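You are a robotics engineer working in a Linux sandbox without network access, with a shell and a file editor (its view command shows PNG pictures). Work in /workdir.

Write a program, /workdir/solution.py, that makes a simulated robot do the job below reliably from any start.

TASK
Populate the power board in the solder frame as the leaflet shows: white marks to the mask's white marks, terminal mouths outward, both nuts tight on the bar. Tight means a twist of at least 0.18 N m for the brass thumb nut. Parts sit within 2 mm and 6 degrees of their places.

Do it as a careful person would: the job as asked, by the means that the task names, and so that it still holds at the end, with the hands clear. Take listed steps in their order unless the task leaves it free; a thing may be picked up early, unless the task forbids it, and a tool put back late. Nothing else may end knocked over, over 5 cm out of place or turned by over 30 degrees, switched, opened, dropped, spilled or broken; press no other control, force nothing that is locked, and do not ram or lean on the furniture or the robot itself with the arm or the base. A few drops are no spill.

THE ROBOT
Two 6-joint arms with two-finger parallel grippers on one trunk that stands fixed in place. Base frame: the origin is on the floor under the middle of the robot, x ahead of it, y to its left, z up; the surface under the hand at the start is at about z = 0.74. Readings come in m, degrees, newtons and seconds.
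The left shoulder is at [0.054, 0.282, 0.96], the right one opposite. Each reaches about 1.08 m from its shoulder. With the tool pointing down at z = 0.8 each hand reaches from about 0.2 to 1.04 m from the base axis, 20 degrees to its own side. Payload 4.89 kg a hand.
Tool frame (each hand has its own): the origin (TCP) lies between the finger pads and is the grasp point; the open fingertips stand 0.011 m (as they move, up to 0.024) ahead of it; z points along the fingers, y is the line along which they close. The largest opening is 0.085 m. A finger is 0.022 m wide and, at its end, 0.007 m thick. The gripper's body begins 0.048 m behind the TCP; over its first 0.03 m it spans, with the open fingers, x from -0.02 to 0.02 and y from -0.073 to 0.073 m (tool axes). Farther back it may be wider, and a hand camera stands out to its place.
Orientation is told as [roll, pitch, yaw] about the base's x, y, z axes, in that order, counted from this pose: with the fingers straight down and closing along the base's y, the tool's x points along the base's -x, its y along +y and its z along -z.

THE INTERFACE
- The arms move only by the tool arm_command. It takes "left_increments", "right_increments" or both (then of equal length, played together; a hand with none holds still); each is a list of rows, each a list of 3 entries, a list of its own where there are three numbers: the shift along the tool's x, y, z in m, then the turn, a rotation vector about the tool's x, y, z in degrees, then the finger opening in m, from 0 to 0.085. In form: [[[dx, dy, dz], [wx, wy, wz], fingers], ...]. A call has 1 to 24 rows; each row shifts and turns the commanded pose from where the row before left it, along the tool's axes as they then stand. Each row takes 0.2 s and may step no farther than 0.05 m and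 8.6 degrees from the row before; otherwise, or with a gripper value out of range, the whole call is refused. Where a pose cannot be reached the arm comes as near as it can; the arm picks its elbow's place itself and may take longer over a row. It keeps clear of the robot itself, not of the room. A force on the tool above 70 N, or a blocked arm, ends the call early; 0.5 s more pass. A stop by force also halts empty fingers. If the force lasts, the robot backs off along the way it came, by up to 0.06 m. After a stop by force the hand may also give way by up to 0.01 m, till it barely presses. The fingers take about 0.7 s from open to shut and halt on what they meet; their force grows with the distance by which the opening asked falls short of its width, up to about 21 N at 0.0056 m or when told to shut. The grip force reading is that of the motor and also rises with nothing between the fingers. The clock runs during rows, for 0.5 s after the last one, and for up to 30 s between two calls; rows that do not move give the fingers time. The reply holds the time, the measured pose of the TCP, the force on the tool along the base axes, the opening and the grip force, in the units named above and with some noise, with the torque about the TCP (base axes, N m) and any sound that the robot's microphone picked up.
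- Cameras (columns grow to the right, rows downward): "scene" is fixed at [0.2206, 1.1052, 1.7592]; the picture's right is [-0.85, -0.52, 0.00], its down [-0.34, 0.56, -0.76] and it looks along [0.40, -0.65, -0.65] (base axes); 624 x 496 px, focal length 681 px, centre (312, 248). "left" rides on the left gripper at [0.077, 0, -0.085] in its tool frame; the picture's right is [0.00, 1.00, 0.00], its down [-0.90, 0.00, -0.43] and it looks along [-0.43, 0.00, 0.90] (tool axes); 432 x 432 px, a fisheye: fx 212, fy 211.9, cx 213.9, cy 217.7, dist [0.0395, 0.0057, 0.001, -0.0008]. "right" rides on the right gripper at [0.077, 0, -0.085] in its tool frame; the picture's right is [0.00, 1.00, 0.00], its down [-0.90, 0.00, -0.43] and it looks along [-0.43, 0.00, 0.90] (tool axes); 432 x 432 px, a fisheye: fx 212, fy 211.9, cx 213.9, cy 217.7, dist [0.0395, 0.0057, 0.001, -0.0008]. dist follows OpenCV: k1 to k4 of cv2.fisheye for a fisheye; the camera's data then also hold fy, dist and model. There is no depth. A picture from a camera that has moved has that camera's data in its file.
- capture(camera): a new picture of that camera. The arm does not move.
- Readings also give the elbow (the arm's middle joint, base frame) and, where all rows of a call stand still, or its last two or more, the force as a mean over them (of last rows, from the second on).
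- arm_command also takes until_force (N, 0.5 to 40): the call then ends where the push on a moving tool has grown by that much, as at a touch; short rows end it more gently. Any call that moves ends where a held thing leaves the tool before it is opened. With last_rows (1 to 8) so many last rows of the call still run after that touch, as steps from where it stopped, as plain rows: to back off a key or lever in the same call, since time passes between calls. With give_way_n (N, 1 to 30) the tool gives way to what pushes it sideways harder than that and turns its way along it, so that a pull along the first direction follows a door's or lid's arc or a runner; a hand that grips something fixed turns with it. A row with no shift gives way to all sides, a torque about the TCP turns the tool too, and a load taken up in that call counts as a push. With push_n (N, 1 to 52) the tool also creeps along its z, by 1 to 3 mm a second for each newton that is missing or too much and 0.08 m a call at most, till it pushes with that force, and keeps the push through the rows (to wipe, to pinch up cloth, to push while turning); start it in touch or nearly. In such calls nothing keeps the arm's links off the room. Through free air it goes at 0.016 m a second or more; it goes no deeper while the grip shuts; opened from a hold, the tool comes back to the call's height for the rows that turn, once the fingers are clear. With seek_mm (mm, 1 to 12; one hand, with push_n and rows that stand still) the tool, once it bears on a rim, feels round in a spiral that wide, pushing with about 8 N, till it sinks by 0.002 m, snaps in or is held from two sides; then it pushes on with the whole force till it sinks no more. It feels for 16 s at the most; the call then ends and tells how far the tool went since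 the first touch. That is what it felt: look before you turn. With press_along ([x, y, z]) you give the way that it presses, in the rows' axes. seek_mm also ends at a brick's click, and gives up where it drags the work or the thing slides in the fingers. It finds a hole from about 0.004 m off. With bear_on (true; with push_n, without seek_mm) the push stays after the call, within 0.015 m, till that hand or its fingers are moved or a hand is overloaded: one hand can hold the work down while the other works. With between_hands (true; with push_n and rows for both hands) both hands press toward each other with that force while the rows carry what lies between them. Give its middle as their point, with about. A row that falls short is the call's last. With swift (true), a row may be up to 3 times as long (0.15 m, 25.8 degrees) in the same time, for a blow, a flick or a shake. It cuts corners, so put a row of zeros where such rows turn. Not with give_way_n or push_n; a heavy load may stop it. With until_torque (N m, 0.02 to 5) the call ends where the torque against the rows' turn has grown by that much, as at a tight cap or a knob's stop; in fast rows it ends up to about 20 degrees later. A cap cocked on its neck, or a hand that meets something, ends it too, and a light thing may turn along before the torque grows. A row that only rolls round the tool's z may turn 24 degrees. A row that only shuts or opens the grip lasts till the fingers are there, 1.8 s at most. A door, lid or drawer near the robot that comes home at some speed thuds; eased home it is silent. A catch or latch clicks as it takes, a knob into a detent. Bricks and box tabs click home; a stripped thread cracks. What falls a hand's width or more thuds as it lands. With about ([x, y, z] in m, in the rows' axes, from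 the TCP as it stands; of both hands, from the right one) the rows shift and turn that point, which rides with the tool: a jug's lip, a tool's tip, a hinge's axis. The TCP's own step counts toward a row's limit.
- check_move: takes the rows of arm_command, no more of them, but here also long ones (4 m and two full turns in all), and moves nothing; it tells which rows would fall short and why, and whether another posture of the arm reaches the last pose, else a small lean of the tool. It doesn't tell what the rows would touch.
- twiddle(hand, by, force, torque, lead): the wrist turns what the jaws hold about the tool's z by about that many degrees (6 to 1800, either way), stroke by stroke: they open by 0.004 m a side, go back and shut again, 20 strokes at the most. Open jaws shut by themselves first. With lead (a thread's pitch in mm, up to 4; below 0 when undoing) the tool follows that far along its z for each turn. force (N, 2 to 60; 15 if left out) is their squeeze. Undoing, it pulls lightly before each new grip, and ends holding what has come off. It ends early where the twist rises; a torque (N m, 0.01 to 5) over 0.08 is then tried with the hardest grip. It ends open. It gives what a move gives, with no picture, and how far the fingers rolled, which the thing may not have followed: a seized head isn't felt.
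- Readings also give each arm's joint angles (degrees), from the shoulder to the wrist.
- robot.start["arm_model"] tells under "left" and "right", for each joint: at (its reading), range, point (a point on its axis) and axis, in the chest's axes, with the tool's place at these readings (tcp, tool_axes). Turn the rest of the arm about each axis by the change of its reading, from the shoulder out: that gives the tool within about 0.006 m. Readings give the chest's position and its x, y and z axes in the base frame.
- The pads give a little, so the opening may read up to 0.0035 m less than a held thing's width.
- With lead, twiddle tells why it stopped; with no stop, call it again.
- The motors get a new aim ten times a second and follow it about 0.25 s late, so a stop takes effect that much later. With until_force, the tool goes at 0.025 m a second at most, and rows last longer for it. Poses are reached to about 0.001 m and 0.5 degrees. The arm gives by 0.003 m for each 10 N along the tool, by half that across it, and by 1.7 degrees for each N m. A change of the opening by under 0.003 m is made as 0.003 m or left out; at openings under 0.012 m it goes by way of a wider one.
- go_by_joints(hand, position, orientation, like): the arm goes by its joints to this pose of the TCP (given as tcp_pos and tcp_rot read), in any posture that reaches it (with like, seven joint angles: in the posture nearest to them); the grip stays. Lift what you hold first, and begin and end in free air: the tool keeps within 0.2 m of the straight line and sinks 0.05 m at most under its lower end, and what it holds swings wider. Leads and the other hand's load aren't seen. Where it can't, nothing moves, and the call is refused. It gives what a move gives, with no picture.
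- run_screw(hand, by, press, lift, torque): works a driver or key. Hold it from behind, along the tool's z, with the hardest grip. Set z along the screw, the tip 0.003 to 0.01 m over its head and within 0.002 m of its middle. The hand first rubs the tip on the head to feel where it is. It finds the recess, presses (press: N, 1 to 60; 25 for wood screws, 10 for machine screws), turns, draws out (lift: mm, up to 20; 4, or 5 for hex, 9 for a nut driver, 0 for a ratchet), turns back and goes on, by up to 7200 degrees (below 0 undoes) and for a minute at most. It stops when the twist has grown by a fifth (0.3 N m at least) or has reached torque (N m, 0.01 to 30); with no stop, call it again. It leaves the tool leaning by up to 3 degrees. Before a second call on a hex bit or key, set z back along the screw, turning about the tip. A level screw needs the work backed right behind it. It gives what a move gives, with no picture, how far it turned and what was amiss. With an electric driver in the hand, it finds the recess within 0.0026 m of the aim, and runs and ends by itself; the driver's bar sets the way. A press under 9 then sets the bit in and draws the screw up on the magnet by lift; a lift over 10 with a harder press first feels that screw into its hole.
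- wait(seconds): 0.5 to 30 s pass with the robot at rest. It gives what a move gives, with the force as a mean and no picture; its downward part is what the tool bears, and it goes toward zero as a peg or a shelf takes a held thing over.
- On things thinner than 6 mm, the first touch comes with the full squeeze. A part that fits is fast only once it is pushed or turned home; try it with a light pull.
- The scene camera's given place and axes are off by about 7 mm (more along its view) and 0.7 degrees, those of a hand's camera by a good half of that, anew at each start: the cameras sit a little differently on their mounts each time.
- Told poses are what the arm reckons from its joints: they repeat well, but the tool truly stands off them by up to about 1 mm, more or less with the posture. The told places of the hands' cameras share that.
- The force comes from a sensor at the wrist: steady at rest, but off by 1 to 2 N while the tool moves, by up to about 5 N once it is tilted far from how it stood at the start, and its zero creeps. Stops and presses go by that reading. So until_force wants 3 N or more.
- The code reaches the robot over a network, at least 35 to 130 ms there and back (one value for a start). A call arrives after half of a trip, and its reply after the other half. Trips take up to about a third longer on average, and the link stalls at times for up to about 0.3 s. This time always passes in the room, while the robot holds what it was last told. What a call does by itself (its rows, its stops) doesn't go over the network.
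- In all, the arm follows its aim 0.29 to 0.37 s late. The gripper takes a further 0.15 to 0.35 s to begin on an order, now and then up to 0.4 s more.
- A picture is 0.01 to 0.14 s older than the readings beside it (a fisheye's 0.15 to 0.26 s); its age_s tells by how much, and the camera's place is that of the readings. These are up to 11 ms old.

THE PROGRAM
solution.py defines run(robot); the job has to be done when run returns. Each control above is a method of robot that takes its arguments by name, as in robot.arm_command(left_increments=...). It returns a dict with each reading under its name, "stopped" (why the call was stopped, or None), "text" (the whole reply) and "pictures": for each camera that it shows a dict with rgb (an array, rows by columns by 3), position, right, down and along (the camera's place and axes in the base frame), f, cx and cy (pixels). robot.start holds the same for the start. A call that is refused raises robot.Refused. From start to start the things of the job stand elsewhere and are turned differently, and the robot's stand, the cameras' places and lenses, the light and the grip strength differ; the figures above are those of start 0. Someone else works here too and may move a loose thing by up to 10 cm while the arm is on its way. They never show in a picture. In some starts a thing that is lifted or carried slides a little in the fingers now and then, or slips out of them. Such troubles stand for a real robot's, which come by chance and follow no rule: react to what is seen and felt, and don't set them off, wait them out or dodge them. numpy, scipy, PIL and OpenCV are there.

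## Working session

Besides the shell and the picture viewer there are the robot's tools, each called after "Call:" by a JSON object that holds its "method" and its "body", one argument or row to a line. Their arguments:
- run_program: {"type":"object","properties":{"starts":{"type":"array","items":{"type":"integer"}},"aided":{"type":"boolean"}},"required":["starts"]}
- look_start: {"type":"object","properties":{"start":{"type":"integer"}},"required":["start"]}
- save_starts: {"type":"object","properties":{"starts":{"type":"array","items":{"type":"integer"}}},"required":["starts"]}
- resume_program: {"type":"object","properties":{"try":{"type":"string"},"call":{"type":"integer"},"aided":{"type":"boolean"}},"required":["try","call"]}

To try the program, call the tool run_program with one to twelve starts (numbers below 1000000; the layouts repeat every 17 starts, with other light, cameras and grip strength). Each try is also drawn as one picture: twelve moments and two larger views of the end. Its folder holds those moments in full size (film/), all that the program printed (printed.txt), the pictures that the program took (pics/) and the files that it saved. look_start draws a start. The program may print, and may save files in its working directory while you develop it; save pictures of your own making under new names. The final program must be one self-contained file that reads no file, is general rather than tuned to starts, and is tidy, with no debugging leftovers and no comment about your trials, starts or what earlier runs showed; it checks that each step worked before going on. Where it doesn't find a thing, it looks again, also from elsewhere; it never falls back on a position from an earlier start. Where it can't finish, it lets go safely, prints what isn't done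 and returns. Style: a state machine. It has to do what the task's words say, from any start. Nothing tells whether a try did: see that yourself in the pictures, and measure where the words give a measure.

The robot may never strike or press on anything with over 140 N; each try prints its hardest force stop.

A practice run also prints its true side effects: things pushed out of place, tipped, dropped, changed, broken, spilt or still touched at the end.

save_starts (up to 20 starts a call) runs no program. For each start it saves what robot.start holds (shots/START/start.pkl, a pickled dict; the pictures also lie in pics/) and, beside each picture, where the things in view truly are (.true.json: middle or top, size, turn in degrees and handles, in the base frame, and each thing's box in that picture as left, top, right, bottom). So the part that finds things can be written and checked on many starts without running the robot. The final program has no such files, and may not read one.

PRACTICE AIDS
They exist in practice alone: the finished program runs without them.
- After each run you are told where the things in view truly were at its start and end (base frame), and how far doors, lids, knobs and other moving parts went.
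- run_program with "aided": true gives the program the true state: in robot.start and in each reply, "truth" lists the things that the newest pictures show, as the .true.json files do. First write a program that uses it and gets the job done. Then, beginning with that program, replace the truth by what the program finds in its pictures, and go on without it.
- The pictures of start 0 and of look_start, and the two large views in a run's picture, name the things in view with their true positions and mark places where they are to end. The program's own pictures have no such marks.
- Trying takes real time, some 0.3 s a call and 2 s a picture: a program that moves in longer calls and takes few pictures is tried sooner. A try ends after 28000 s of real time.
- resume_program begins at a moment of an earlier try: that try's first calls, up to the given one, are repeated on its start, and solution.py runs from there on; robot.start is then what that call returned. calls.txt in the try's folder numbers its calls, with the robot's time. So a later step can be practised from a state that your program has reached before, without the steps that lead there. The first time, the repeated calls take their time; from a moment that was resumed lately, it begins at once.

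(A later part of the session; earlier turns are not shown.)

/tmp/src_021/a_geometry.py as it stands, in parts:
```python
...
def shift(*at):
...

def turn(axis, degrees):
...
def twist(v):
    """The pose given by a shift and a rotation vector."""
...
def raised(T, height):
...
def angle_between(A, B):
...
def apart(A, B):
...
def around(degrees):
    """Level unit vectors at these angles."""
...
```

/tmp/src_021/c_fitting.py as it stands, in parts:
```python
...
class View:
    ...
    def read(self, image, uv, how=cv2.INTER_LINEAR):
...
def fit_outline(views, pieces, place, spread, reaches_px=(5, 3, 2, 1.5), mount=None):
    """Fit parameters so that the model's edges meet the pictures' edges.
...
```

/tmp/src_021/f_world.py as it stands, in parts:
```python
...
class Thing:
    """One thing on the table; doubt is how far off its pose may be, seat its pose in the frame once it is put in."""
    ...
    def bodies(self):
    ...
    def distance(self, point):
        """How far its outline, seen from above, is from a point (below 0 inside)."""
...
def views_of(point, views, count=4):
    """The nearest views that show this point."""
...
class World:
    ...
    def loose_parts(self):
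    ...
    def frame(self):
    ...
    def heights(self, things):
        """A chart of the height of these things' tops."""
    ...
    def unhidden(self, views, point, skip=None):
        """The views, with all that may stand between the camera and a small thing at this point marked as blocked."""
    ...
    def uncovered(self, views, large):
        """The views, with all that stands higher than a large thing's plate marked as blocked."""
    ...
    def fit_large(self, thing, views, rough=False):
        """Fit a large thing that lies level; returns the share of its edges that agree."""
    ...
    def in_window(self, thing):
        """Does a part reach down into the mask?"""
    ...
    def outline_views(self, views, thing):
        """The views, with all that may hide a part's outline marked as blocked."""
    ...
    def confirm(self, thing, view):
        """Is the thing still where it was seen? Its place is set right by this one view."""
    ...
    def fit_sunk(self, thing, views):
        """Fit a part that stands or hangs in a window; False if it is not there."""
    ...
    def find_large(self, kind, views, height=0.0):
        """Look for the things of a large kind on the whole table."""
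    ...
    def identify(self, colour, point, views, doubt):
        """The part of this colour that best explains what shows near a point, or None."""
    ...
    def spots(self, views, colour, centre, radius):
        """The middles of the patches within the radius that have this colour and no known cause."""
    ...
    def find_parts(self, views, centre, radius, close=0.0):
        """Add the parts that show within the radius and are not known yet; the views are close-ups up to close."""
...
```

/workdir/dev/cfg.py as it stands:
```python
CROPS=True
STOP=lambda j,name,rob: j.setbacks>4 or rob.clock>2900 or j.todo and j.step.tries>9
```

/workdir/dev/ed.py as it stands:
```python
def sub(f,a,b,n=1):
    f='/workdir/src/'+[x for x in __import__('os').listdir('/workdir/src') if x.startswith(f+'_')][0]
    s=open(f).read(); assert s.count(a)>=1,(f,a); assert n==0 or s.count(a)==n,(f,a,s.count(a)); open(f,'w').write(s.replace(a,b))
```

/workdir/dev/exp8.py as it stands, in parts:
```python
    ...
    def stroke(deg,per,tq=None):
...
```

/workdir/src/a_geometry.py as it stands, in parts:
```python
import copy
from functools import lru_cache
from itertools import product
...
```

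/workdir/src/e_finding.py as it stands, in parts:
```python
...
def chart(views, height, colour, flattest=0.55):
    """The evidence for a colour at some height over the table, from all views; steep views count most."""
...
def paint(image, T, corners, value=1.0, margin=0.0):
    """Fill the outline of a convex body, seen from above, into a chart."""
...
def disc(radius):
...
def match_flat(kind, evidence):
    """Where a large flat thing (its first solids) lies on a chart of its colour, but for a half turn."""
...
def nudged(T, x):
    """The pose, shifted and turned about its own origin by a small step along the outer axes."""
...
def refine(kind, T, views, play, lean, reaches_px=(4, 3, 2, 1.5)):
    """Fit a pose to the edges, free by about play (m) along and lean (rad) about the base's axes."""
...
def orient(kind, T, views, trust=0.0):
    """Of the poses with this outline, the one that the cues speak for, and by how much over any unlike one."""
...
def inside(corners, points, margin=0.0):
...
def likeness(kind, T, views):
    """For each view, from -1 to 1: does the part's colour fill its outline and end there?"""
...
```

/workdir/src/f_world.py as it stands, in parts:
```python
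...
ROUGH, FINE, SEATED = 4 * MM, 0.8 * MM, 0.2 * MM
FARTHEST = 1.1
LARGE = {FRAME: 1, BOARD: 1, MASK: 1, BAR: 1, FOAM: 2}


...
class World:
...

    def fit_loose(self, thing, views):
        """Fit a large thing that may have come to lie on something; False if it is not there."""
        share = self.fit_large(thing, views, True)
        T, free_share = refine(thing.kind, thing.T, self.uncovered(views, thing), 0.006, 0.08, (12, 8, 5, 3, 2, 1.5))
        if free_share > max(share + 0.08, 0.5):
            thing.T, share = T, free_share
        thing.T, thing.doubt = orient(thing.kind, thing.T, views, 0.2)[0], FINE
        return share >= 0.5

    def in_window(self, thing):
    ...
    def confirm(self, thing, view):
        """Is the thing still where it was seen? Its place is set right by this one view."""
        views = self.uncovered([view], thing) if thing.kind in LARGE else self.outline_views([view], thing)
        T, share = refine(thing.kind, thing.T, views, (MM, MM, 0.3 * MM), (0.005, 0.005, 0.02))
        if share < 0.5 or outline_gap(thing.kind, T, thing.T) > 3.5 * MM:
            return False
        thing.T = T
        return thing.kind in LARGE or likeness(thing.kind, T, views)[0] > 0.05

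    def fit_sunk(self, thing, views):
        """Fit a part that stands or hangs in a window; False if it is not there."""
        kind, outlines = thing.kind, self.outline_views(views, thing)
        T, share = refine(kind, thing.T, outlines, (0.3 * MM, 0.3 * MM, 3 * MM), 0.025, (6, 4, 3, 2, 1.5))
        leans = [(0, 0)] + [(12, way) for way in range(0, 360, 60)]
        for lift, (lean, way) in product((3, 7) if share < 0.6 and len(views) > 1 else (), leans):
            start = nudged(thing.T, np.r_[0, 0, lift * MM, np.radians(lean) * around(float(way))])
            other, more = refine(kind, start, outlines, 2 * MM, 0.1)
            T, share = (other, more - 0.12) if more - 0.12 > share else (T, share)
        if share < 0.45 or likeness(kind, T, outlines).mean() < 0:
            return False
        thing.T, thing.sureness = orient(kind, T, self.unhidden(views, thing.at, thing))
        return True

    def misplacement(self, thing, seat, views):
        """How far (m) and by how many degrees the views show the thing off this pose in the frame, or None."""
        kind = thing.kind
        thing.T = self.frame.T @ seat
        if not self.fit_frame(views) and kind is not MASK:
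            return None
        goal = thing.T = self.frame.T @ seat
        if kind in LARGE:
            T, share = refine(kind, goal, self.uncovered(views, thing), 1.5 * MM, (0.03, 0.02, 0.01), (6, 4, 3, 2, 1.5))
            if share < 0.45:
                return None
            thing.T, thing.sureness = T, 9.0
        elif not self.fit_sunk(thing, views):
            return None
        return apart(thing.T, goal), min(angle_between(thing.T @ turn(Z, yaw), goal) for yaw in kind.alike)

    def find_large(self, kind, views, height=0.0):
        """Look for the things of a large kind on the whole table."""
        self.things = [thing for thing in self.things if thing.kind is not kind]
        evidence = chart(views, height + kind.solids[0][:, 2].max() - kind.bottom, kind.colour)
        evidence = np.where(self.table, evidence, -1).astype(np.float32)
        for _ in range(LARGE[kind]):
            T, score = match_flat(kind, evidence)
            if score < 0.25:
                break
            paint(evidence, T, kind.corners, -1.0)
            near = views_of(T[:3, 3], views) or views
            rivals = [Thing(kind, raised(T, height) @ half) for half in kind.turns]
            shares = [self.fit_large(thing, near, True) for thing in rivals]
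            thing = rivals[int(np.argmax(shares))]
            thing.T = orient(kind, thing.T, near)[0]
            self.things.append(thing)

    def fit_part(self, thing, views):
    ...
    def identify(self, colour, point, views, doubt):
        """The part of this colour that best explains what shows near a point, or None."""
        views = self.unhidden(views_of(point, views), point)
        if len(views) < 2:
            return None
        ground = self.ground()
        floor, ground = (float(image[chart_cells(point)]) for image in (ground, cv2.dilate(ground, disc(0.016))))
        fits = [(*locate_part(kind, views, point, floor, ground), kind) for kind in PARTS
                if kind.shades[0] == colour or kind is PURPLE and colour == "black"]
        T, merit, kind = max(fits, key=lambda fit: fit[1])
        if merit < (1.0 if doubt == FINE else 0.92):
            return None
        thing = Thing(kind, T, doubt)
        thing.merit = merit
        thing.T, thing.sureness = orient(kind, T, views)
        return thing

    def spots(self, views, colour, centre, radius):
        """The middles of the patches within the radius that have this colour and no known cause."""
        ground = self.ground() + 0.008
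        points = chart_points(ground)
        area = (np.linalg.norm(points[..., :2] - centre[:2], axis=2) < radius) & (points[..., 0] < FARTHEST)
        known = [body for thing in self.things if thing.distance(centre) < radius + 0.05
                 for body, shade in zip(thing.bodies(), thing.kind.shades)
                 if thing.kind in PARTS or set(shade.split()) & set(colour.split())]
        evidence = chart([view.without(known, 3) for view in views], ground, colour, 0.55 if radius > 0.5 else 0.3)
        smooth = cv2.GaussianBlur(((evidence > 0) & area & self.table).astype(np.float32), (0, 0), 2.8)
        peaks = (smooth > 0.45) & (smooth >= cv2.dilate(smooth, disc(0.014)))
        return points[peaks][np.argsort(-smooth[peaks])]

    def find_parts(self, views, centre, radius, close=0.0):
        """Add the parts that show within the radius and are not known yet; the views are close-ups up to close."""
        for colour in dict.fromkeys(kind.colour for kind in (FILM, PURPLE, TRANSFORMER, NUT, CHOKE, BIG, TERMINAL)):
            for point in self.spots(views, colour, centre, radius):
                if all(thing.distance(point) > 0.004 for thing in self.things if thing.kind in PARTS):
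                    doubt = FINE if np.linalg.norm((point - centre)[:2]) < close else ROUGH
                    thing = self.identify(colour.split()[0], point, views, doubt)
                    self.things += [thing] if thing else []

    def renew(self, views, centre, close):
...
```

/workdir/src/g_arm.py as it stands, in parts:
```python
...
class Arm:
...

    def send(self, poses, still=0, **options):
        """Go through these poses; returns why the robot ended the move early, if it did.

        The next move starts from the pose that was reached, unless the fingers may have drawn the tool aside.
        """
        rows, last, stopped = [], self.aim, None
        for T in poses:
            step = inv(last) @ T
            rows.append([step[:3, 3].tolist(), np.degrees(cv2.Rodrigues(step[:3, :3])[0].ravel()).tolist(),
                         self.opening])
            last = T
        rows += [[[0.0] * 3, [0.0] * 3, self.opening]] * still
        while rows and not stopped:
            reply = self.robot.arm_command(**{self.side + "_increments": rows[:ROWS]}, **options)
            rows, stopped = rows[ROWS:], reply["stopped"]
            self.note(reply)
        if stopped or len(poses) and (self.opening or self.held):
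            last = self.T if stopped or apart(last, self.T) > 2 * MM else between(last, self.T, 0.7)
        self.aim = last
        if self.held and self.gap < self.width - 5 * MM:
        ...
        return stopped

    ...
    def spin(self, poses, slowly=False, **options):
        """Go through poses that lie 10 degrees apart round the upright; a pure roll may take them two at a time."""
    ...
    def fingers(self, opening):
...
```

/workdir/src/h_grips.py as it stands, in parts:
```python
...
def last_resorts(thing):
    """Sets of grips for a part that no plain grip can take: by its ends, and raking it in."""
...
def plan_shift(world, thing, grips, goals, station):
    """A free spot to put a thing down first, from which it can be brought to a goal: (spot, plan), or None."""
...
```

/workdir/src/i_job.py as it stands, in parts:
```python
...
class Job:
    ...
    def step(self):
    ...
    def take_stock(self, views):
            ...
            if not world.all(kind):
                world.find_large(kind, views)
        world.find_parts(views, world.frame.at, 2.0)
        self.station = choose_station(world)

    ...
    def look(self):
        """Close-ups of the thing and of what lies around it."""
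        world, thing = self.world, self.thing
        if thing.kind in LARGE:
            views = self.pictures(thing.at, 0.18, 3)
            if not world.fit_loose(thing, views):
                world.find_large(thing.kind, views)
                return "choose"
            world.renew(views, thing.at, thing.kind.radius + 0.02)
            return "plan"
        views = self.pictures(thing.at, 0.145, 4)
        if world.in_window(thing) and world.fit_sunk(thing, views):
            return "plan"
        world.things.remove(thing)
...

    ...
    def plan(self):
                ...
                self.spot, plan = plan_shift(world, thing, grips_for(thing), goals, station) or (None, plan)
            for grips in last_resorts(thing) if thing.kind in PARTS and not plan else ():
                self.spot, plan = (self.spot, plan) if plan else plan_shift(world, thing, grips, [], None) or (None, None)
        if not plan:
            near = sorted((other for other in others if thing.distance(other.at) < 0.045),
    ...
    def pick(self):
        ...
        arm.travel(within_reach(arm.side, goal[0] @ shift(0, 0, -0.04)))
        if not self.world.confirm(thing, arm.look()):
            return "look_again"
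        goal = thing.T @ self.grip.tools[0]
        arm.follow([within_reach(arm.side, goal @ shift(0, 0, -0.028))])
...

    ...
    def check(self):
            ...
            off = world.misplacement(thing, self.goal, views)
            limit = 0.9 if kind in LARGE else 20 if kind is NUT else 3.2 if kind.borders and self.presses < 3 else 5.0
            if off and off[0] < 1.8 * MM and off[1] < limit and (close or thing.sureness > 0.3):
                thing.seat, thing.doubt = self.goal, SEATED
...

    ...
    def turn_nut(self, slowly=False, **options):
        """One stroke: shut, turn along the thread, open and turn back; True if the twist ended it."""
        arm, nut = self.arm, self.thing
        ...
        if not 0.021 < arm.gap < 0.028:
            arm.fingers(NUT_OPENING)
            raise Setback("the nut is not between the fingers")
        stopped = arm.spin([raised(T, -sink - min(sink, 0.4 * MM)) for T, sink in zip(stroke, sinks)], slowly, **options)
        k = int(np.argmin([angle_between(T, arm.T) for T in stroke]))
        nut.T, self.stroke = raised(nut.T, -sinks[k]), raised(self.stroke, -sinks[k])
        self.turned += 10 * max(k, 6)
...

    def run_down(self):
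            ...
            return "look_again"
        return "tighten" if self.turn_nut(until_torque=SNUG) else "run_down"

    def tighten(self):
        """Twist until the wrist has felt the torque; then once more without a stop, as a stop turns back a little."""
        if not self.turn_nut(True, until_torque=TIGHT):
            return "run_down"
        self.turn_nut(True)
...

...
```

```bash
cd /workdir; cat > /tmp/e3.py <<'E'
exec(open('/workdir/dev/ed.py').read())
sub('i','''            for grips in last_resorts(thing) if thing.kind in PARTS and not plan else ():
                self.spot, plan = (self.spot, plan) if plan else plan_shift(world, thing, grips, [], None) or (None, None)
''','''            if not plan and thing.kind in PARTS:
                shifts = (plan_shift(world, thing, grips, [], None) for grips in last_resorts(thing))
                self.spot, plan = next(filter(None, shifts), (None, None))
''')
# ---- large things
sub('f','''    def fit_loose(self, thing, views):
        """Fit a large thing that may have come to lie on something; False if it is not there."""
        share = self.fit_large(thing, views, True)
        T, free_share = refine(thing.kind, thing.T, self.uncovered(views, thing), 0.006, 0.08, (12, 8, 5, 3, 2, 1.5))
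        if free_share > max(share + 0.08, 0.5):
            thing.T, share = T, free_share
        thing.T, thing.doubt = orient(thing.kind, thing.T, views, 0.2)[0], FINE
        return share >= 0.5
''','''    def fit_leaning(self, thing, views, play, lean, reaches_px):
        """A pose of a large thing that is free to lean, and the share of its edges that agree. The bar won't roll."""
        spread = [play] * 3 + [0.003 if thing.kind is BAR else lean, lean, lean]
        x, share = fit_outline(self.uncovered(views, thing), thing.kind.edges, lambda x, k: thing.T @ twist(x),
                               spread, reaches_px)
        return thing.T @ twist(x), share

    def fit_loose(self, thing, views):
        """Fit a large thing that may have come to lie on something; returns the share of its edges that agree."""
        share = self.fit_large(thing, views, True)
        T, free_share = self.fit_leaning(thing, views, 0.006, 0.08, (12, 8, 5, 3, 2, 1.5))
        if free_share > max(share + 0.08, 0.5):
            thing.T, share = T, free_share
        return share
''')
sub('i','''            if not world.fit_loose(thing, views):
                world.find_large(thing.kind, views)
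                return "choose"
''','''            if world.fit_loose(thing, views) < 0.5:
                world.find_large(thing.kind, views, HEIGHTS)
                return "choose"
            thing.T, thing.doubt = orient(thing.kind, thing.T, views, 0.2)[0], FINE
''')
sub('f','''    def find_large(self, kind, views, height=0.0):
        """Look for the things of a large kind on the whole table."""
        self.things = [thing for thing in self.things if thing.kind is not kind]
        evidence = chart(views, height + kind.solids[0][:, 2].max() - kind.bottom, kind.colour)
        evidence = np.where(self.table, evidence, -1).astype(np.float32)
        for _ in range(LARGE[kind]):
            T, score = match_flat(kind, evidence)
            if score < 0.25:
                break
            paint(evidence, T, kind.corners, -1.0)
            near = views_of(T[:3, 3], views) or views
            rivals = [Thing(kind, raised(T, height) @ half) for half in kind.turns]
            shares = [self.fit_large(thing, near, True) for thing in rivals]
            thing = rivals[int(np.argmax(shares))]
            thing.T = orient(kind, thing.T, near)[0]
            self.things.append(thing)
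''','''    def find_large(self, kind, views, heights=(0.0,)):
        """Look for the things of a large kind on the whole table, lying at about one of these heights."""
        self.things = [thing for thing in self.things if thing.kind is not kind]
        charts = [np.where(self.table, chart(views, height + kind.solids[0][:, 2].max() - kind.bottom, kind.colour), -1)
                  .astype(np.float32) for height in heights]
        fit = self.fit_loose if len(heights) > 1 else partial(self.fit_large, rough=True)
        for _ in range(LARGE[kind]):
            rivals = []
            for height, evidence in zip(heights, charts):
                T, score = match_flat(kind, evidence)
                near = views_of(T[:3, 3], views) or views
                for half in kind.turns if score >= 0.25 else ():
                    thing = Thing(kind, raised(T, height) @ half)
                    rivals.append((fit(thing, near) - 0.05 * (height > 0), thing, near))
            if rivals:
                _, thing, near = max(rivals, key=lambda rival: rival[0])
                thing.T = orient(kind, thing.T, near)[0]
                self.things.append(thing)
                paint(charts[0], thing.T, kind.corners, -1.0)
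''')
sub('a','from functools import lru_cache','from functools import lru_cache, partial')
sub('f','FARTHEST = 1.1\n','FARTHEST = 1.1\nHEIGHTS = (0.0, 0.012, 0.024, 0.036, 0.048)\n')
sub('i','''                world.find_large(kind, views)
        world.find_parts(views, world.frame.at, 2.0)
''','''                world.find_large(kind, views, HEIGHTS if self.step.kind is kind and self.step.tries else (0.0,))
        world.find_parts(views, world.frame.at, 2.0)
        if self.step.kind in PARTS and all(thing.kind is not self.step.kind for thing in world.loose_parts()):
            world.suspect(self.step.kind, views, world.frame.at, 2.0)
''')
sub('i','''        if thing.kind in LARGE:
            world.find_large(thing.kind, views)
        else:
            world.find_parts(views, below, 0.2)
        return "choose"
''','''        known = list(world.things)
        if thing.kind in LARGE:
            world.find_large(thing.kind, views, HEIGHTS)
            return "choose"
        world.find_parts(views, below, 0.25)
        if all(other in known or other.kind is not thing.kind for other in world.things):
            world.suspect(thing.kind, views, below, 0.25)
        found = [other for other in world.things if other not in known and other.kind is thing.kind]
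        self.thing, self.aside = (found + [thing])[0], False
        return "look_again" if found else "survey"
''')
# ---- sunk parts
sub('f','''    def fit_sunk(self, thing, views):
        """Fit a part that stands or hangs in a window; False if it is not there."""
        kind, outlines = thing.kind, self.outline_views(views, thing)
        T, share = refine(kind, thing.T, outlines, (0.3 * MM, 0.3 * MM, 3 * MM), 0.025, (6, 4, 3, 2, 1.5))
        leans = [(0, 0)] + [(12, way) for way in range(0, 360, 60)]
        for lift, (lean, way) in product((3, 7) if share < 0.6 and len(views) > 1 else (), leans):
            start = nudged(thing.T, np.r_[0, 0, lift * MM, np.radians(lean) * around(float(way))])
            other, more = refine(kind, start, outlines, 2 * MM, 0.1)
            T, share = (other, more - 0.12) if more - 0.12 > share else (T, share)
        if share < 0.45 or likeness(kind, T, outlines).mean() < 0:
            return False
''','''    def fit_sunk(self, thing, views, askew=False):
        """Fit a part that stands in a window or on a post, or may hang there askew; False if it is not there."""
        kind, outlines = thing.kind, self.outline_views(views, thing)
        T, share = refine(kind, thing.T, outlines, (0.3 * MM, 0.3 * MM, 2 * MM), 0.02, (6, 4, 3, 2, 1.5))
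        leans = [(0, 0)] + [(12, way) for way in range(0, 360, 60)]
        for lift, (lean, way) in product((3, 7) if askew and share < 0.6 else (), leans):
            start = nudged(thing.T, np.r_[0, 0, lift * MM, np.radians(lean) * around(float(way))])
            other, more = refine(kind, start, outlines, 2 * MM, 0.1)
            T, share = (other, more - 0.12) if more - 0.12 > share else (T, share)
        if share < (0.45 if len(views) == 1 else 0.37) or likeness(kind, T, outlines).mean() < 0:
            return False
''')
sub('f','''        """How far (m) and by how many degrees the views show the thing off this pose in the frame, or None."""''',
'''        """How far (m) the views show the thing beside or above this pose in the frame, and by how many degrees
        turned; None if they don't show it there."""''')
sub('f','''            T, share = refine(kind, goal, self.uncovered(views, thing), 1.5 * MM, (0.03, 0.02, 0.01), (6, 4, 3, 2, 1.5))
            if share < 0.45:
                return None
            thing.T, thing.sureness = T, 9.0
        elif not self.fit_sunk(thing, views):
            return None
        return apart(thing.T, goal), min(angle_between(thing.T @ turn(Z, yaw), goal) for yaw in kind.alike)
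''','''            T, share = self.fit_leaning(thing, views, 1.5 * MM, 0.02, (6, 4, 3, 2, 1.5))
            if share < 0.45:
                return None
            thing.T, thing.sureness = T, 9.0
        elif not self.fit_sunk(thing, views):
            return None
        off = put(thing.T, kind.solids[0]) - put(goal, kind.solids[0]) if kind in LARGE else [thing.at - goal[:3, 3]]
        return (max(np.linalg.norm(np.mean(off, 0)[:2]), np.max(off, 0)[2] - MM),
                min(angle_between(thing.T @ turn(Z, yaw), goal) for yaw in kind.alike))
''')
sub('i','''            limit = 0.9 if kind in LARGE else 20 if kind is NUT else 3.2 if kind.borders and self.presses < 3 else 5.0
''','''            limit = 20 if kind is NUT else 3.2 if kind.borders and self.presses < 3 else 5.0
''')
sub('i','''        if world.in_window(thing) and world.fit_sunk(thing, views):
''','''        if (world.in_window(thing) or thing.at[2] > TABLE + BAR_TOP * MM) and world.fit_sunk(thing, views, True):
''')
sub('i','''        if not self.world.confirm(thing, arm.look()):
            return "look_again"
        goal = thing.T''','''        if not self.world.in_window(thing) and not self.world.confirm(thing, arm.look()):
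            return "look_again"
        goal = thing.T''')
sub('f','''        views = self.uncovered([view], thing) if thing.kind in LARGE else self.outline_views([view], thing)''',
'''        views = self.uncovered([view], thing) if thing.kind in LARGE else self.unhidden([view], thing.at, thing)''')
# ---- phantoms and hunches
sub('f','''        if merit < (1.0 if doubt == FINE else 0.92):
            return None
''','''        taken = [body for thing in self.things if thing.distance(T[:3, 3]) < 0 and (thing.kind in LARGE or thing.doubt < ROUGH)
                 for body in thing.bodies()]
        if merit < (1.0 if doubt == FINE else 0.92) or any(inside(body, T[None, :3, 3], MM)[0] for body in taken):
            return None
''')
sub('f','''        smooth = cv2.GaussianBlur(((evidence > 0) & area & self.table).astype(np.float32), (0, 0), 2.8)
''','''        area &= cv2.erode(self.table.astype(np.uint8), disc(0.01)) > 0
        smooth = cv2.GaussianBlur(((evidence > 0) & area).astype(np.float32), (0, 0), 2.8)
''')
sub('f','''            for point in self.spots(views, colour, centre, radius):
                if all(thing.distance(point) > 0.004 for thing in self.things if thing.kind in PARTS):
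                    doubt = FINE if np.linalg.norm((point - centre)[:2]) < close else ROUGH
                    thing = self.identify(colour.split()[0], point, views, doubt)
                    self.things += [thing] if thing else []
''','''            tried = []
            for point in self.spots(views, colour, centre, radius):
                if (all(thing.distance(point) > 0.004 for thing in self.things if thing.kind in PARTS)
                        and all(np.linalg.norm(point - other) > 0.012 for other in tried)):
                    tried.append(point)
                    doubt = FINE if np.linalg.norm((point - centre)[:2]) < close else ROUGH
                    thing = self.identify(colour.split()[0], point, views, doubt)
                    self.things += [thing] if thing else []

    def suspect(self, kind, views, centre, radius):
        """Take the plainest patches of a kind's colour that nothing explains for such parts, until a closer look."""
        for point in self.spots(views, kind.colour, centre, radius)[:3]:
            if all(thing.distance(point) > 0.004 for thing in self.things if thing.kind in PARTS):
                self.things.append(Thing(kind, shift(point)))
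                self.things[-1].merit = 0.5
''')
# ---- nuts
sub('i','''        """One stroke: shut, turn along the thread, open and turn back; True if the twist ended it."""''',
'''        """One stroke: shut, turn along the thread, open and turn back; returns the twist that the wrist felt."""''')
sub('i','''        stopped = arm.spin([raised(T, -sink - min(sink, 0.4 * MM)) for T, sink in zip(stroke, sinks)], slowly, **options)
''','''        stopped = arm.spin([raised(T, -sink - min(sink, 0.4 * MM)) for T, sink in zip(stroke, sinks)], slowly, **options)
        loaded = arm.torque_about(nut.at)
''')
sub('i','''        arm.fingers(NUT_OPENING)
        arm.spin(self.stroke[k::-1])
        return bool(stopped)
''','''        arm.fingers(NUT_OPENING)
        felt = options["until_torque"] if stopped else loaded - arm.torque_about(nut.at)
        arm.spin(self.stroke[k::-1])
        return felt
''')
sub('i','''        return "tighten" if self.turn_nut(until_torque=SNUG) else "run_down"
''','''        return "tighten" if self.turn_nut(until_torque=SNUG) >= SNUG else "run_down"
''')
sub('i','''        if not self.turn_nut(True, until_torque=TIGHT):
''','''        if self.turn_nut(True, until_torque=TIGHT) < TIGHT:
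''')
sub('g','''    def send(self, poses''','''    def torque_about(self, point):
        """The torque on the tool about the upright through a point."""
        return (self.torque + np.cross(self.T[:3, 3] - point, self.force))[2]

    def send(self, poses''')
E
python /tmp/e3.py; echo "Grips.rake=0.0" >> dev/harness.py
python dev/rep.py 021_start4 142 149 '.' find_dropped | cut -c1-150; python dev/rep.py 021_start0 769 776 '.' find_dropped | cut -c1-150;  python dev/rep.py 021_start5 724 757 'identify.*nut|->' look
```

```text
#142 t0 FIND_DROPPED large capacitor
    identify black [998. 284.] None
    identify black [888. 116.] None
    identify black [936. 230.] None
    identify black [932. 198.] None
    identify black [846. 122.] None
    identify black [780. 152.] None
    identify black [848. 172.] None
    identify black [904. 162.] None
    identify black [998. 284.] None
    identify black [780. 152.] None
    identify grey [1002.  276.] None
   -> look_again
#769 t0 FIND_DROPPED bar
    fit_large bar 3 0.41 [0. 0. 0.] yaw 0.00
    fit_large bar 3 0.33 [0. 0. 0.] yaw 0.00
    fit_large bar 3 0.57 [ 0.5 -1.7 -2.8] yaw -1.60
    fit_large bar 3 0.71 [ 0.1 -3.5 -3.1] yaw -1.09
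    fit_large bar 3 0.44 [0. 0. 0.] yaw 0.00
   -> choose
    identify brass [704. 188.] nut@[704. 187. 750.] z[ 0. -0.  1.] x[ 1.    0.02 -0.  ] m1.87 s0.9
   -> plan
    identify brass [704. 188.] nut@[704. 187. 751.] z[ 0. -0.  1.] x[ 1.    0.02 -0.  ] m1.86 s1.1
   -> plan
    identify brass [704. 188.] nut@[704. 187. 751.] z[ 0. -0.  1.] x[ 1.    0.07 -0.  ] m1.84 s1.1
   -> plan
    identify brass [704. 188.] nut@[704. 187. 751.] z[ 0. -0.  1.] x[ 1.   -0.02 -0.  ] m1.88 s1.4
   -> plan
```

```bash
cd /workdir; ls; wc -l src/*.py; ls dev; ls runs | tail -30; cat dev/cfg.py; cat dev/harness.py; cat dev/base.py
```

```text
dev
pics
runs
shots
solution.py
src
start0
v
    84 src/a_geometry.py
    78 src/b_robot_model.py
   247 src/c_fitting.py
   261 src/d_kinds.py
   215 src/e_finding.py
   331 src/f_world.py
   235 src/g_arm.py
   361 src/h_grips.py
   563 src/i_job.py
  2375 total
TT0.pkl
TT1.pkl
ba.py
base.py
cal0.pkl
cal012.pkl
cal1.py
calls.py
cfg.py
crops.py
ed.py
eng.py
exp1.py
exp2.py
exp3.py
exp4.py
exp5.py
exp6.py
exp7.py
exp8.py
harness.py
he0L.npy
he0R.npy
lg.sh
lib0.py
meas1.py
meas2.py
meas3.py
meas4.py
pic.py
prof.py
rep.py
show.py
stub.py
sum.py
t1.py
t10.py
t11.py
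t12.py
t13.py
t14.py
t15.py
t16.py
t17.py
t18.py
t19.py
t2.py
t20.py
t21.py
t22.py
t3.py
t4.py
t5.py
t6.py
t7.py
t8.py
t9.py
term.pkl
views0.pkl
views1.pkl
vis.py
vz.py
x.py
005_start0
006_start0
007_start0
008_start0
009_start0
010_start0
011_start0
012_start0
012_start1
012_start2
013_start0
014_start0
015_start0
016_start0
017_start0
018_start0
019_start0
020_start0
020_start1
020_start2
020_start4
020_start5
020_start6
021_start0
021_start1
021_start2
021_start4
021_start5
021_start6
022_start0
CROPS=True
STOP=lambda j,name,rob: j.setbacks>4 or rob.clock>2900 or j.todo and j.step.tries>9
# dev harness: records replies, logs states, snapshots the job. MODE in /workdir/dev/cfg.py
import io, os, builtins, traceback, zlib
exec(open('/workdir/dev/base.py').read())
CFG={}; exec(open('/workdir/dev/cfg.py').read(),CFG)
KINDS={k.name:k for k in list(PARTS)+list(LARGE)}
CLS=dict(Job=Job,Arm=Arm,World=World,Thing=Thing,Step=Step,Grips=Grips,View=View)
def _mk(n): return CLS[n].__new__(CLS[n])
class Pk(pickle.Pickler):
    def persistent_id(s,o):
        if isinstance(o,Kind): return ('kind',o.name)
        if isinstance(o,Rec): return ('robot',)
        if isinstance(o,type) and o.__name__ in CLS: return ('cls',o.__name__)
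        if o is _mk: return ('mk',)
    def reducer_override(s,o):
        if type(o).__name__ in CLS and not isinstance(o,type): return _mk,(type(o).__name__,),o.__dict__
        return NotImplemented
def dumps(o): b=io.BytesIO(); Pk(b).dump(o); return zlib.compress(b.getvalue(),1)
def loads(b,robot):
    u=pickle.Unpickler(io.BytesIO(zlib.decompress(b))); u.persistent_load=lambda p: KINDS[p[1]] if p[0]=='kind' else robot if p[0]=='robot' else _mk if p[0]=='mk' else CLS[p[1]]
    return u.load()
class Stop(BaseException): pass
class Refused_(Exception): pass
class Rec:
    def __init__(s,robot,n=0,replay=None):
        s.r,s.n,s.replay=robot,n,replay; s.clock=(robot.start['clock'] if robot else 0); s.truth={}
        s.start=robot.start if robot else replay[0][2]; s.Refused=robot.Refused if robot else Refused_
        s.f=open('calls.pkl','wb') if robot else None
        if robot: s.keep('start',{},s.start)
    def keep(s,name,kw,r):
        r=dict(r); r['pictures']={k:dict(p,rgb=cv2.imencode('.png',np.ascontiguousarray(p['rgb']))[1]) for k,p in (r.get('pictures') or {}).items() if name=='capture'}
        pickle.dump((s.n,name,kw,r),s.f); s.f.flush()
    def call(s,name,kw):
        if s.replay:
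            if s.n+1 not in s.replay or s.replay[s.n+1][0]!=name: raise Stop('diverged at %d'%(s.n+1))
            s.n+=1; r=dict(s.replay[s.n][2]); r['pictures']={k:dict(p,rgb=cv2.imdecode(p['rgb'],1)) for k,p in r['pictures'].items()}
        else:
            r=getattr(s.r,name)(**kw); s.n+=1; s.keep(name,kw,r)
        s.clock=r.get('clock',s.clock); s.last=r
        for t in r.get('truth') or []: s.truth[t['name'],tuple(np.round(t['centre'],2))]=t
        side=[k[:-11] for k in kw if k.endswith('_increments')]
        snd=[l for l in r['text'].split('\n') if 'sound' in l.lower() or 'hear' in l.lower() or 'microph' in l.lower()]
        if side and (r['stopped'] or snd): log('    #%d %s %s F%s %s %s'%(s.n,side[0],{k:v for k,v in kw.items() if 'incr' not in k and k!='press_along'},r[side[0]+'_contact_force'],(r['stopped'] or '')[:170].replace('stopped in ',''),snd or ''))
        return r
    def __getattr__(s,name):
        if name.startswith('__'): raise AttributeError(name)
        return lambda **kw: s.call(name,kw)
LOG=[None]; _print=builtins.print
def log(*a): _print(*a,file=LOG[0],flush=True)
print=log
def mm(v): return (np.array(v)*1000).round(1)
def six(T): return np.r_[T[:3,3]*1000,np.degrees(cv2.Rodrigues(T[:3,:3])[0].ravel())].round(1)
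def tilt(T): return round(float(np.degrees(np.arccos(np.clip(abs(T[2,2]),0,1)))))
def show(t): return '%s@%s z%s x%s m%.2f s%.1f'%(t.kind.name,mm(t.at).round(),t.T[:3,2].round(2),t.T[:3,0].round(2),t.merit,t.sureness)
CROPS=[]
def hook(cls,name,after):
    f=getattr(cls,name)
    def g(self,*a,**k):
        pre=copy.copy(getattr(a[0],'T',None)) if a and isinstance(a[0],Thing) else copy.copy(getattr(self,'grip',None))
        r=f(self,*a,**k); after(self,a,r,pre); return r
    setattr(cls,name,g)
def crop(views,T,kind,text,tools=None):
    if CFG.get('CROPS'):
        for i,v in enumerate(views):
            P=T if tools is None else tools[i]
            CROPS.append(zoom(v,P[:3,3],.065 if kind in PARTS else .3,CFG.get('SIZE',200),[(P,kind.edges+kind.borders)],put(P,[[-.008,0,kind.top]]),True,text))
def h_grip(a,args,r,pre):
    d=a.grip@inv(pre); log('    fit_grip',a.side,len(args[0]),'share %.2f'%r[0],'move',mm(a.grip[:3,3]-pre[:3,3]),six(d)[3:],'off',mm(r[1]),'gap',mm(a.gap))
    crop(args[0],None,a.held.kind,'grip #%d %.2f'%(a.robot.n,r[0]),[v.tool@a.grip if v.arm is a else shift(r[1])@a.held.T for v in args[0]])
hook(Arm,'fit_grip',h_grip)
hook(Arm,'feel',lambda a,args,r,pre: log('    feel short %.1f'%(r*1000),*args[1:]))
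hook(Arm,'shut',lambda a,args,r,pre: log('    shut',r,'gap',mm(a.gap),'width',mm(args[1]),'F',a.force))
hook(World,'confirm',lambda w,a,r,pre:(log('    confirm',r,mm(a[0].at-pre[:3,3])),crop([a[1]],a[0].T,a[0].kind,'confirm %s'%r)))
hook(World,'misplacement',lambda w,a,r,pre:(log('    sits',len(a[2]),r and '%.1fmm %.1fdeg'%(r[0]*1000,r[1]),six(a[0].T@inv(w.frame.T@a[1]))[3:],mm(a[0].at-(w.frame.T@a[1])[:3,3]),'s%.2f'%a[0].sureness),crop(a[2],a[0].T,a[0].kind,'sits')))
hook(World,'fit_large',lambda w,a,r,pre: log('    fit_large',a[0].kind.name,len(a[1]),'%.2f'%r,mm(a[0].at-pre[:3,3]),'yaw %.2f'%wrap(yaw_of(a[0].T)-yaw_of(pre))))
hook(World,'identify',lambda w,a,r,pre:(log('    identify',a[0],mm(a[1][:2]),r and show(r)),r and a[3]==FINE and crop(views_of(a[1],a[2]),r.T,r.kind,'id %.2f s%.1f'%(r.merit,r.sureness))))
hook(Job,'seat',lambda j,a,r,pre: log('    seat',r,'off',mm((j.arm.T-a[0])[:3,3]),'F',j.arm.force,'tilt',tilt(j.arm.T)))
hook(Job,'plan',lambda j,a,r,pre: r=='pick' and log('    plan',j.arm.side,'tilt',tilt(j.thing.T@j.grip.tools[0]),'w',mm(j.grip.widths),'merit',j.grip.merits.round(2),'spot',None if j.spot is None else mm(j.spot[:3,3])))
hook(Job,'calibrate',lambda j,a,r,pre: log('    mounts',*[(six(x.mount),x.cast) for x in j.arms.values()],'leaflet',mm(j.world.leaflet[:3,3]),'station',j.station,*['\n      '+show(t) for t in j.world.things if t.kind in LARGE]))
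STATES='calibrate survey find_frame choose look plan pick look_again carry inspect hand_over put_in check straighten put_aside set_down take_nut tighten find_dropped recover finish'.split()+CFG.get('MORE',[])
SNAP=[None]; COUNT={}
def wrap_state(name):
    f=getattr(Job,name)
    def g(j):
        rob=j.arms['left'].robot; COUNT[name]=COUNT.get(name,0)+1
        if SNAP[0]: pickle.dump((rob.n,name,dumps(j)),SNAP[0]); SNAP[0].flush()
        if CFG.get('STOP') and CFG['STOP'](j,name,rob): raise Stop('stop rule')
        log('#%d t%.0f %s %s%s'%(rob.n,rob.clock,name.upper(),j.thing.kind.name if j.thing and name!='choose' else j.todo and j.step.kind.name,' (aside)'*j.aside))
        return f(j)
    setattr(Job,name,g)
for _n in STATES: wrap_state(_n)
def stream(p):
    f=open(p,'rb')
    while True:
        try: yield pickle.load(f)
        except EOFError: return
def snapshot(rundir,n,robot,state=None):
    return loads([b for k,s,b in stream(f'/workdir/runs/{rundir}/snaps.pkl') if k==n and state in(None,s)][0],robot)
def drive(j):
    try: j.run()
    except Stop as e: log('STOP',e)
    except Exception: log(traceback.format_exc()); _print(traceback.format_exc()[-700:])
def run(robot):
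    LOG[0]=open('log.txt','w'); SNAP[0]=open('snaps.pkl','wb'); t0=time.time(); c0=time.process_time()
    if robot.start['clock']>0.5:
        d,n,*s=CFG['RESUME']; rec=Rec(robot,n); j=snapshot(d,n,rec,*s)
        if CFG.get('TWEAK'): CFG['TWEAK'](j,globals())
    else: rec=Rec(robot); j=Job(rec)
    drive(j)
    if CROPS: pickle.dump([cv2.imencode('.png',c)[1] for c in CROPS],open('crops.pkl','wb'))
    _print('left',[s.kind.name for s in j.todo],'setbacks',j.setbacks,{k:v for k,v in COUNT.items() if k in('survey','find_frame','look_again','inspect','hand_over','put_aside','find_dropped','straighten','set_down')},'real %.0f cpu %.0f'%(time.time()-t0,time.process_time()-c0))
def replay(rundir,n=0,state=None):
    calls={k:(name,kw,r) for k,name,kw,r in stream(f'/workdir/runs/{rundir}/calls.pkl')}; calls[0]=calls[min(calls)]
    rec=Rec(None,n,calls); return snapshot(rundir,n,rec,state)
_sp=Arm.spin
def _spin(a,poses,slowly=False,**o):
    M=a.torque[2]; r=_sp(a,poses,slowly,**o)
    if a.opening==0: log('    spin',len(poses),o.get('until_torque'),'stop' if r else '-','gap',mm(a.gap),'F',a.force,'Mz %.2f'%(a.torque[2]-M),'z %.1f'%(a.T[2,3]*1000),'tilt',tilt(a.T))
    return r
Arm.spin=_spin
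Grips.rake=0.0
import glob, pickle, sys, json, time
for _f in sorted(glob.glob('/workdir/src/[a-y]_*.py')): exec(compile(open(_f).read(), _f, 'exec'))
np.set_printoptions(precision=3,suppress=True,linewidth=170)
def save(p, im): cv2.imwrite(p, np.ascontiguousarray(np.clip(im,0,255).astype(np.uint8)[:, :, ::-1]))
def tile(ims, n):
    ims=[np.clip(i,0,255).astype(np.uint8) for i in ims]
    h=max(i.shape[0] for i in ims); w=max(i.shape[1] for i in ims)
    ims=[np.pad(i,((0,h-i.shape[0]),(0,w-i.shape[1]),(0,0))) for i in ims]
    while len(ims)%n: ims.append(np.zeros_like(ims[0]))
    return np.vstack([np.hstack(ims[i:i+n]) for i in range(0,len(ims),n)])
def ortho(v,T,w,h,res):
    u,vv=np.meshgrid((np.arange(w)-(w-1)/2)*res,-(np.arange(h)-(h-1)/2)*res)
    return v.read(v.rgb,v.project(put(T,np.stack([u,vv,0*u],-1))),cv2.INTER_CUBIC)
def zoom(v,at,size=0.06,n=300,things=(),marks=(),free=False,text=None):
    """virtual pinhole crop; things = [(T,pieces)]"""
    at=np.array(at,float); a=unit(at-v.eye); up=Z if abs(a[2])<0.97 else X
    ex=unit(np.cross(a,up)); ey=np.cross(a,ex); res=size/n
    u,w=np.meshgrid((np.arange(n)-(n-1)/2)*res,(np.arange(n)-(n-1)/2)*res)
    uv=v.project(at+u[...,None]*ex+w[...,None]*ey); im=v.read(v.rgb,uv,cv2.INTER_CUBIC)
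    if free: im[~v.clear(uv)]=im[~v.clear(uv)]*0.7+[0,0,70]
    im=np.clip(im,0,255).astype(np.uint8).copy(); D=np.linalg.norm(at-v.eye)
    def px(P): q=P-v.eye; return np.c_[q@ex,q@ey]/(q@a)[:,None]*D/res+(n-1)/2
    for T,pcs in things:
        for p in pcs:
            for q in px(put(T,p.edges(put(inv(T),v.eye))[0])): cv2.circle(im,(int(q[0]*8),int(q[1]*8)),5,(0,255,0),-1,cv2.LINE_AA,3)
    if len(marks):
        for q in px(np.array(marks)): cv2.circle(im,(int(q[0]*8),int(q[1]*8)),16,(255,0,255),1,cv2.LINE_AA,3)
    if text: cv2.putText(im,text,(3,12),0,0.4,(255,255,0),1,cv2.LINE_AA)
    return im
def own(c,he,gap=0.085,margin=2):
    v=View(c,he); tool=v.told@inv(pose(LENS_AXES,LENS))
    return v.without([put(tool,p) for p in gripper_pieces(gap)[:11]],margin)
Border.edges=lambda s,eye:(s.points[:16*(unit(eye-s.points[8])@s.normal>.2)],)
```

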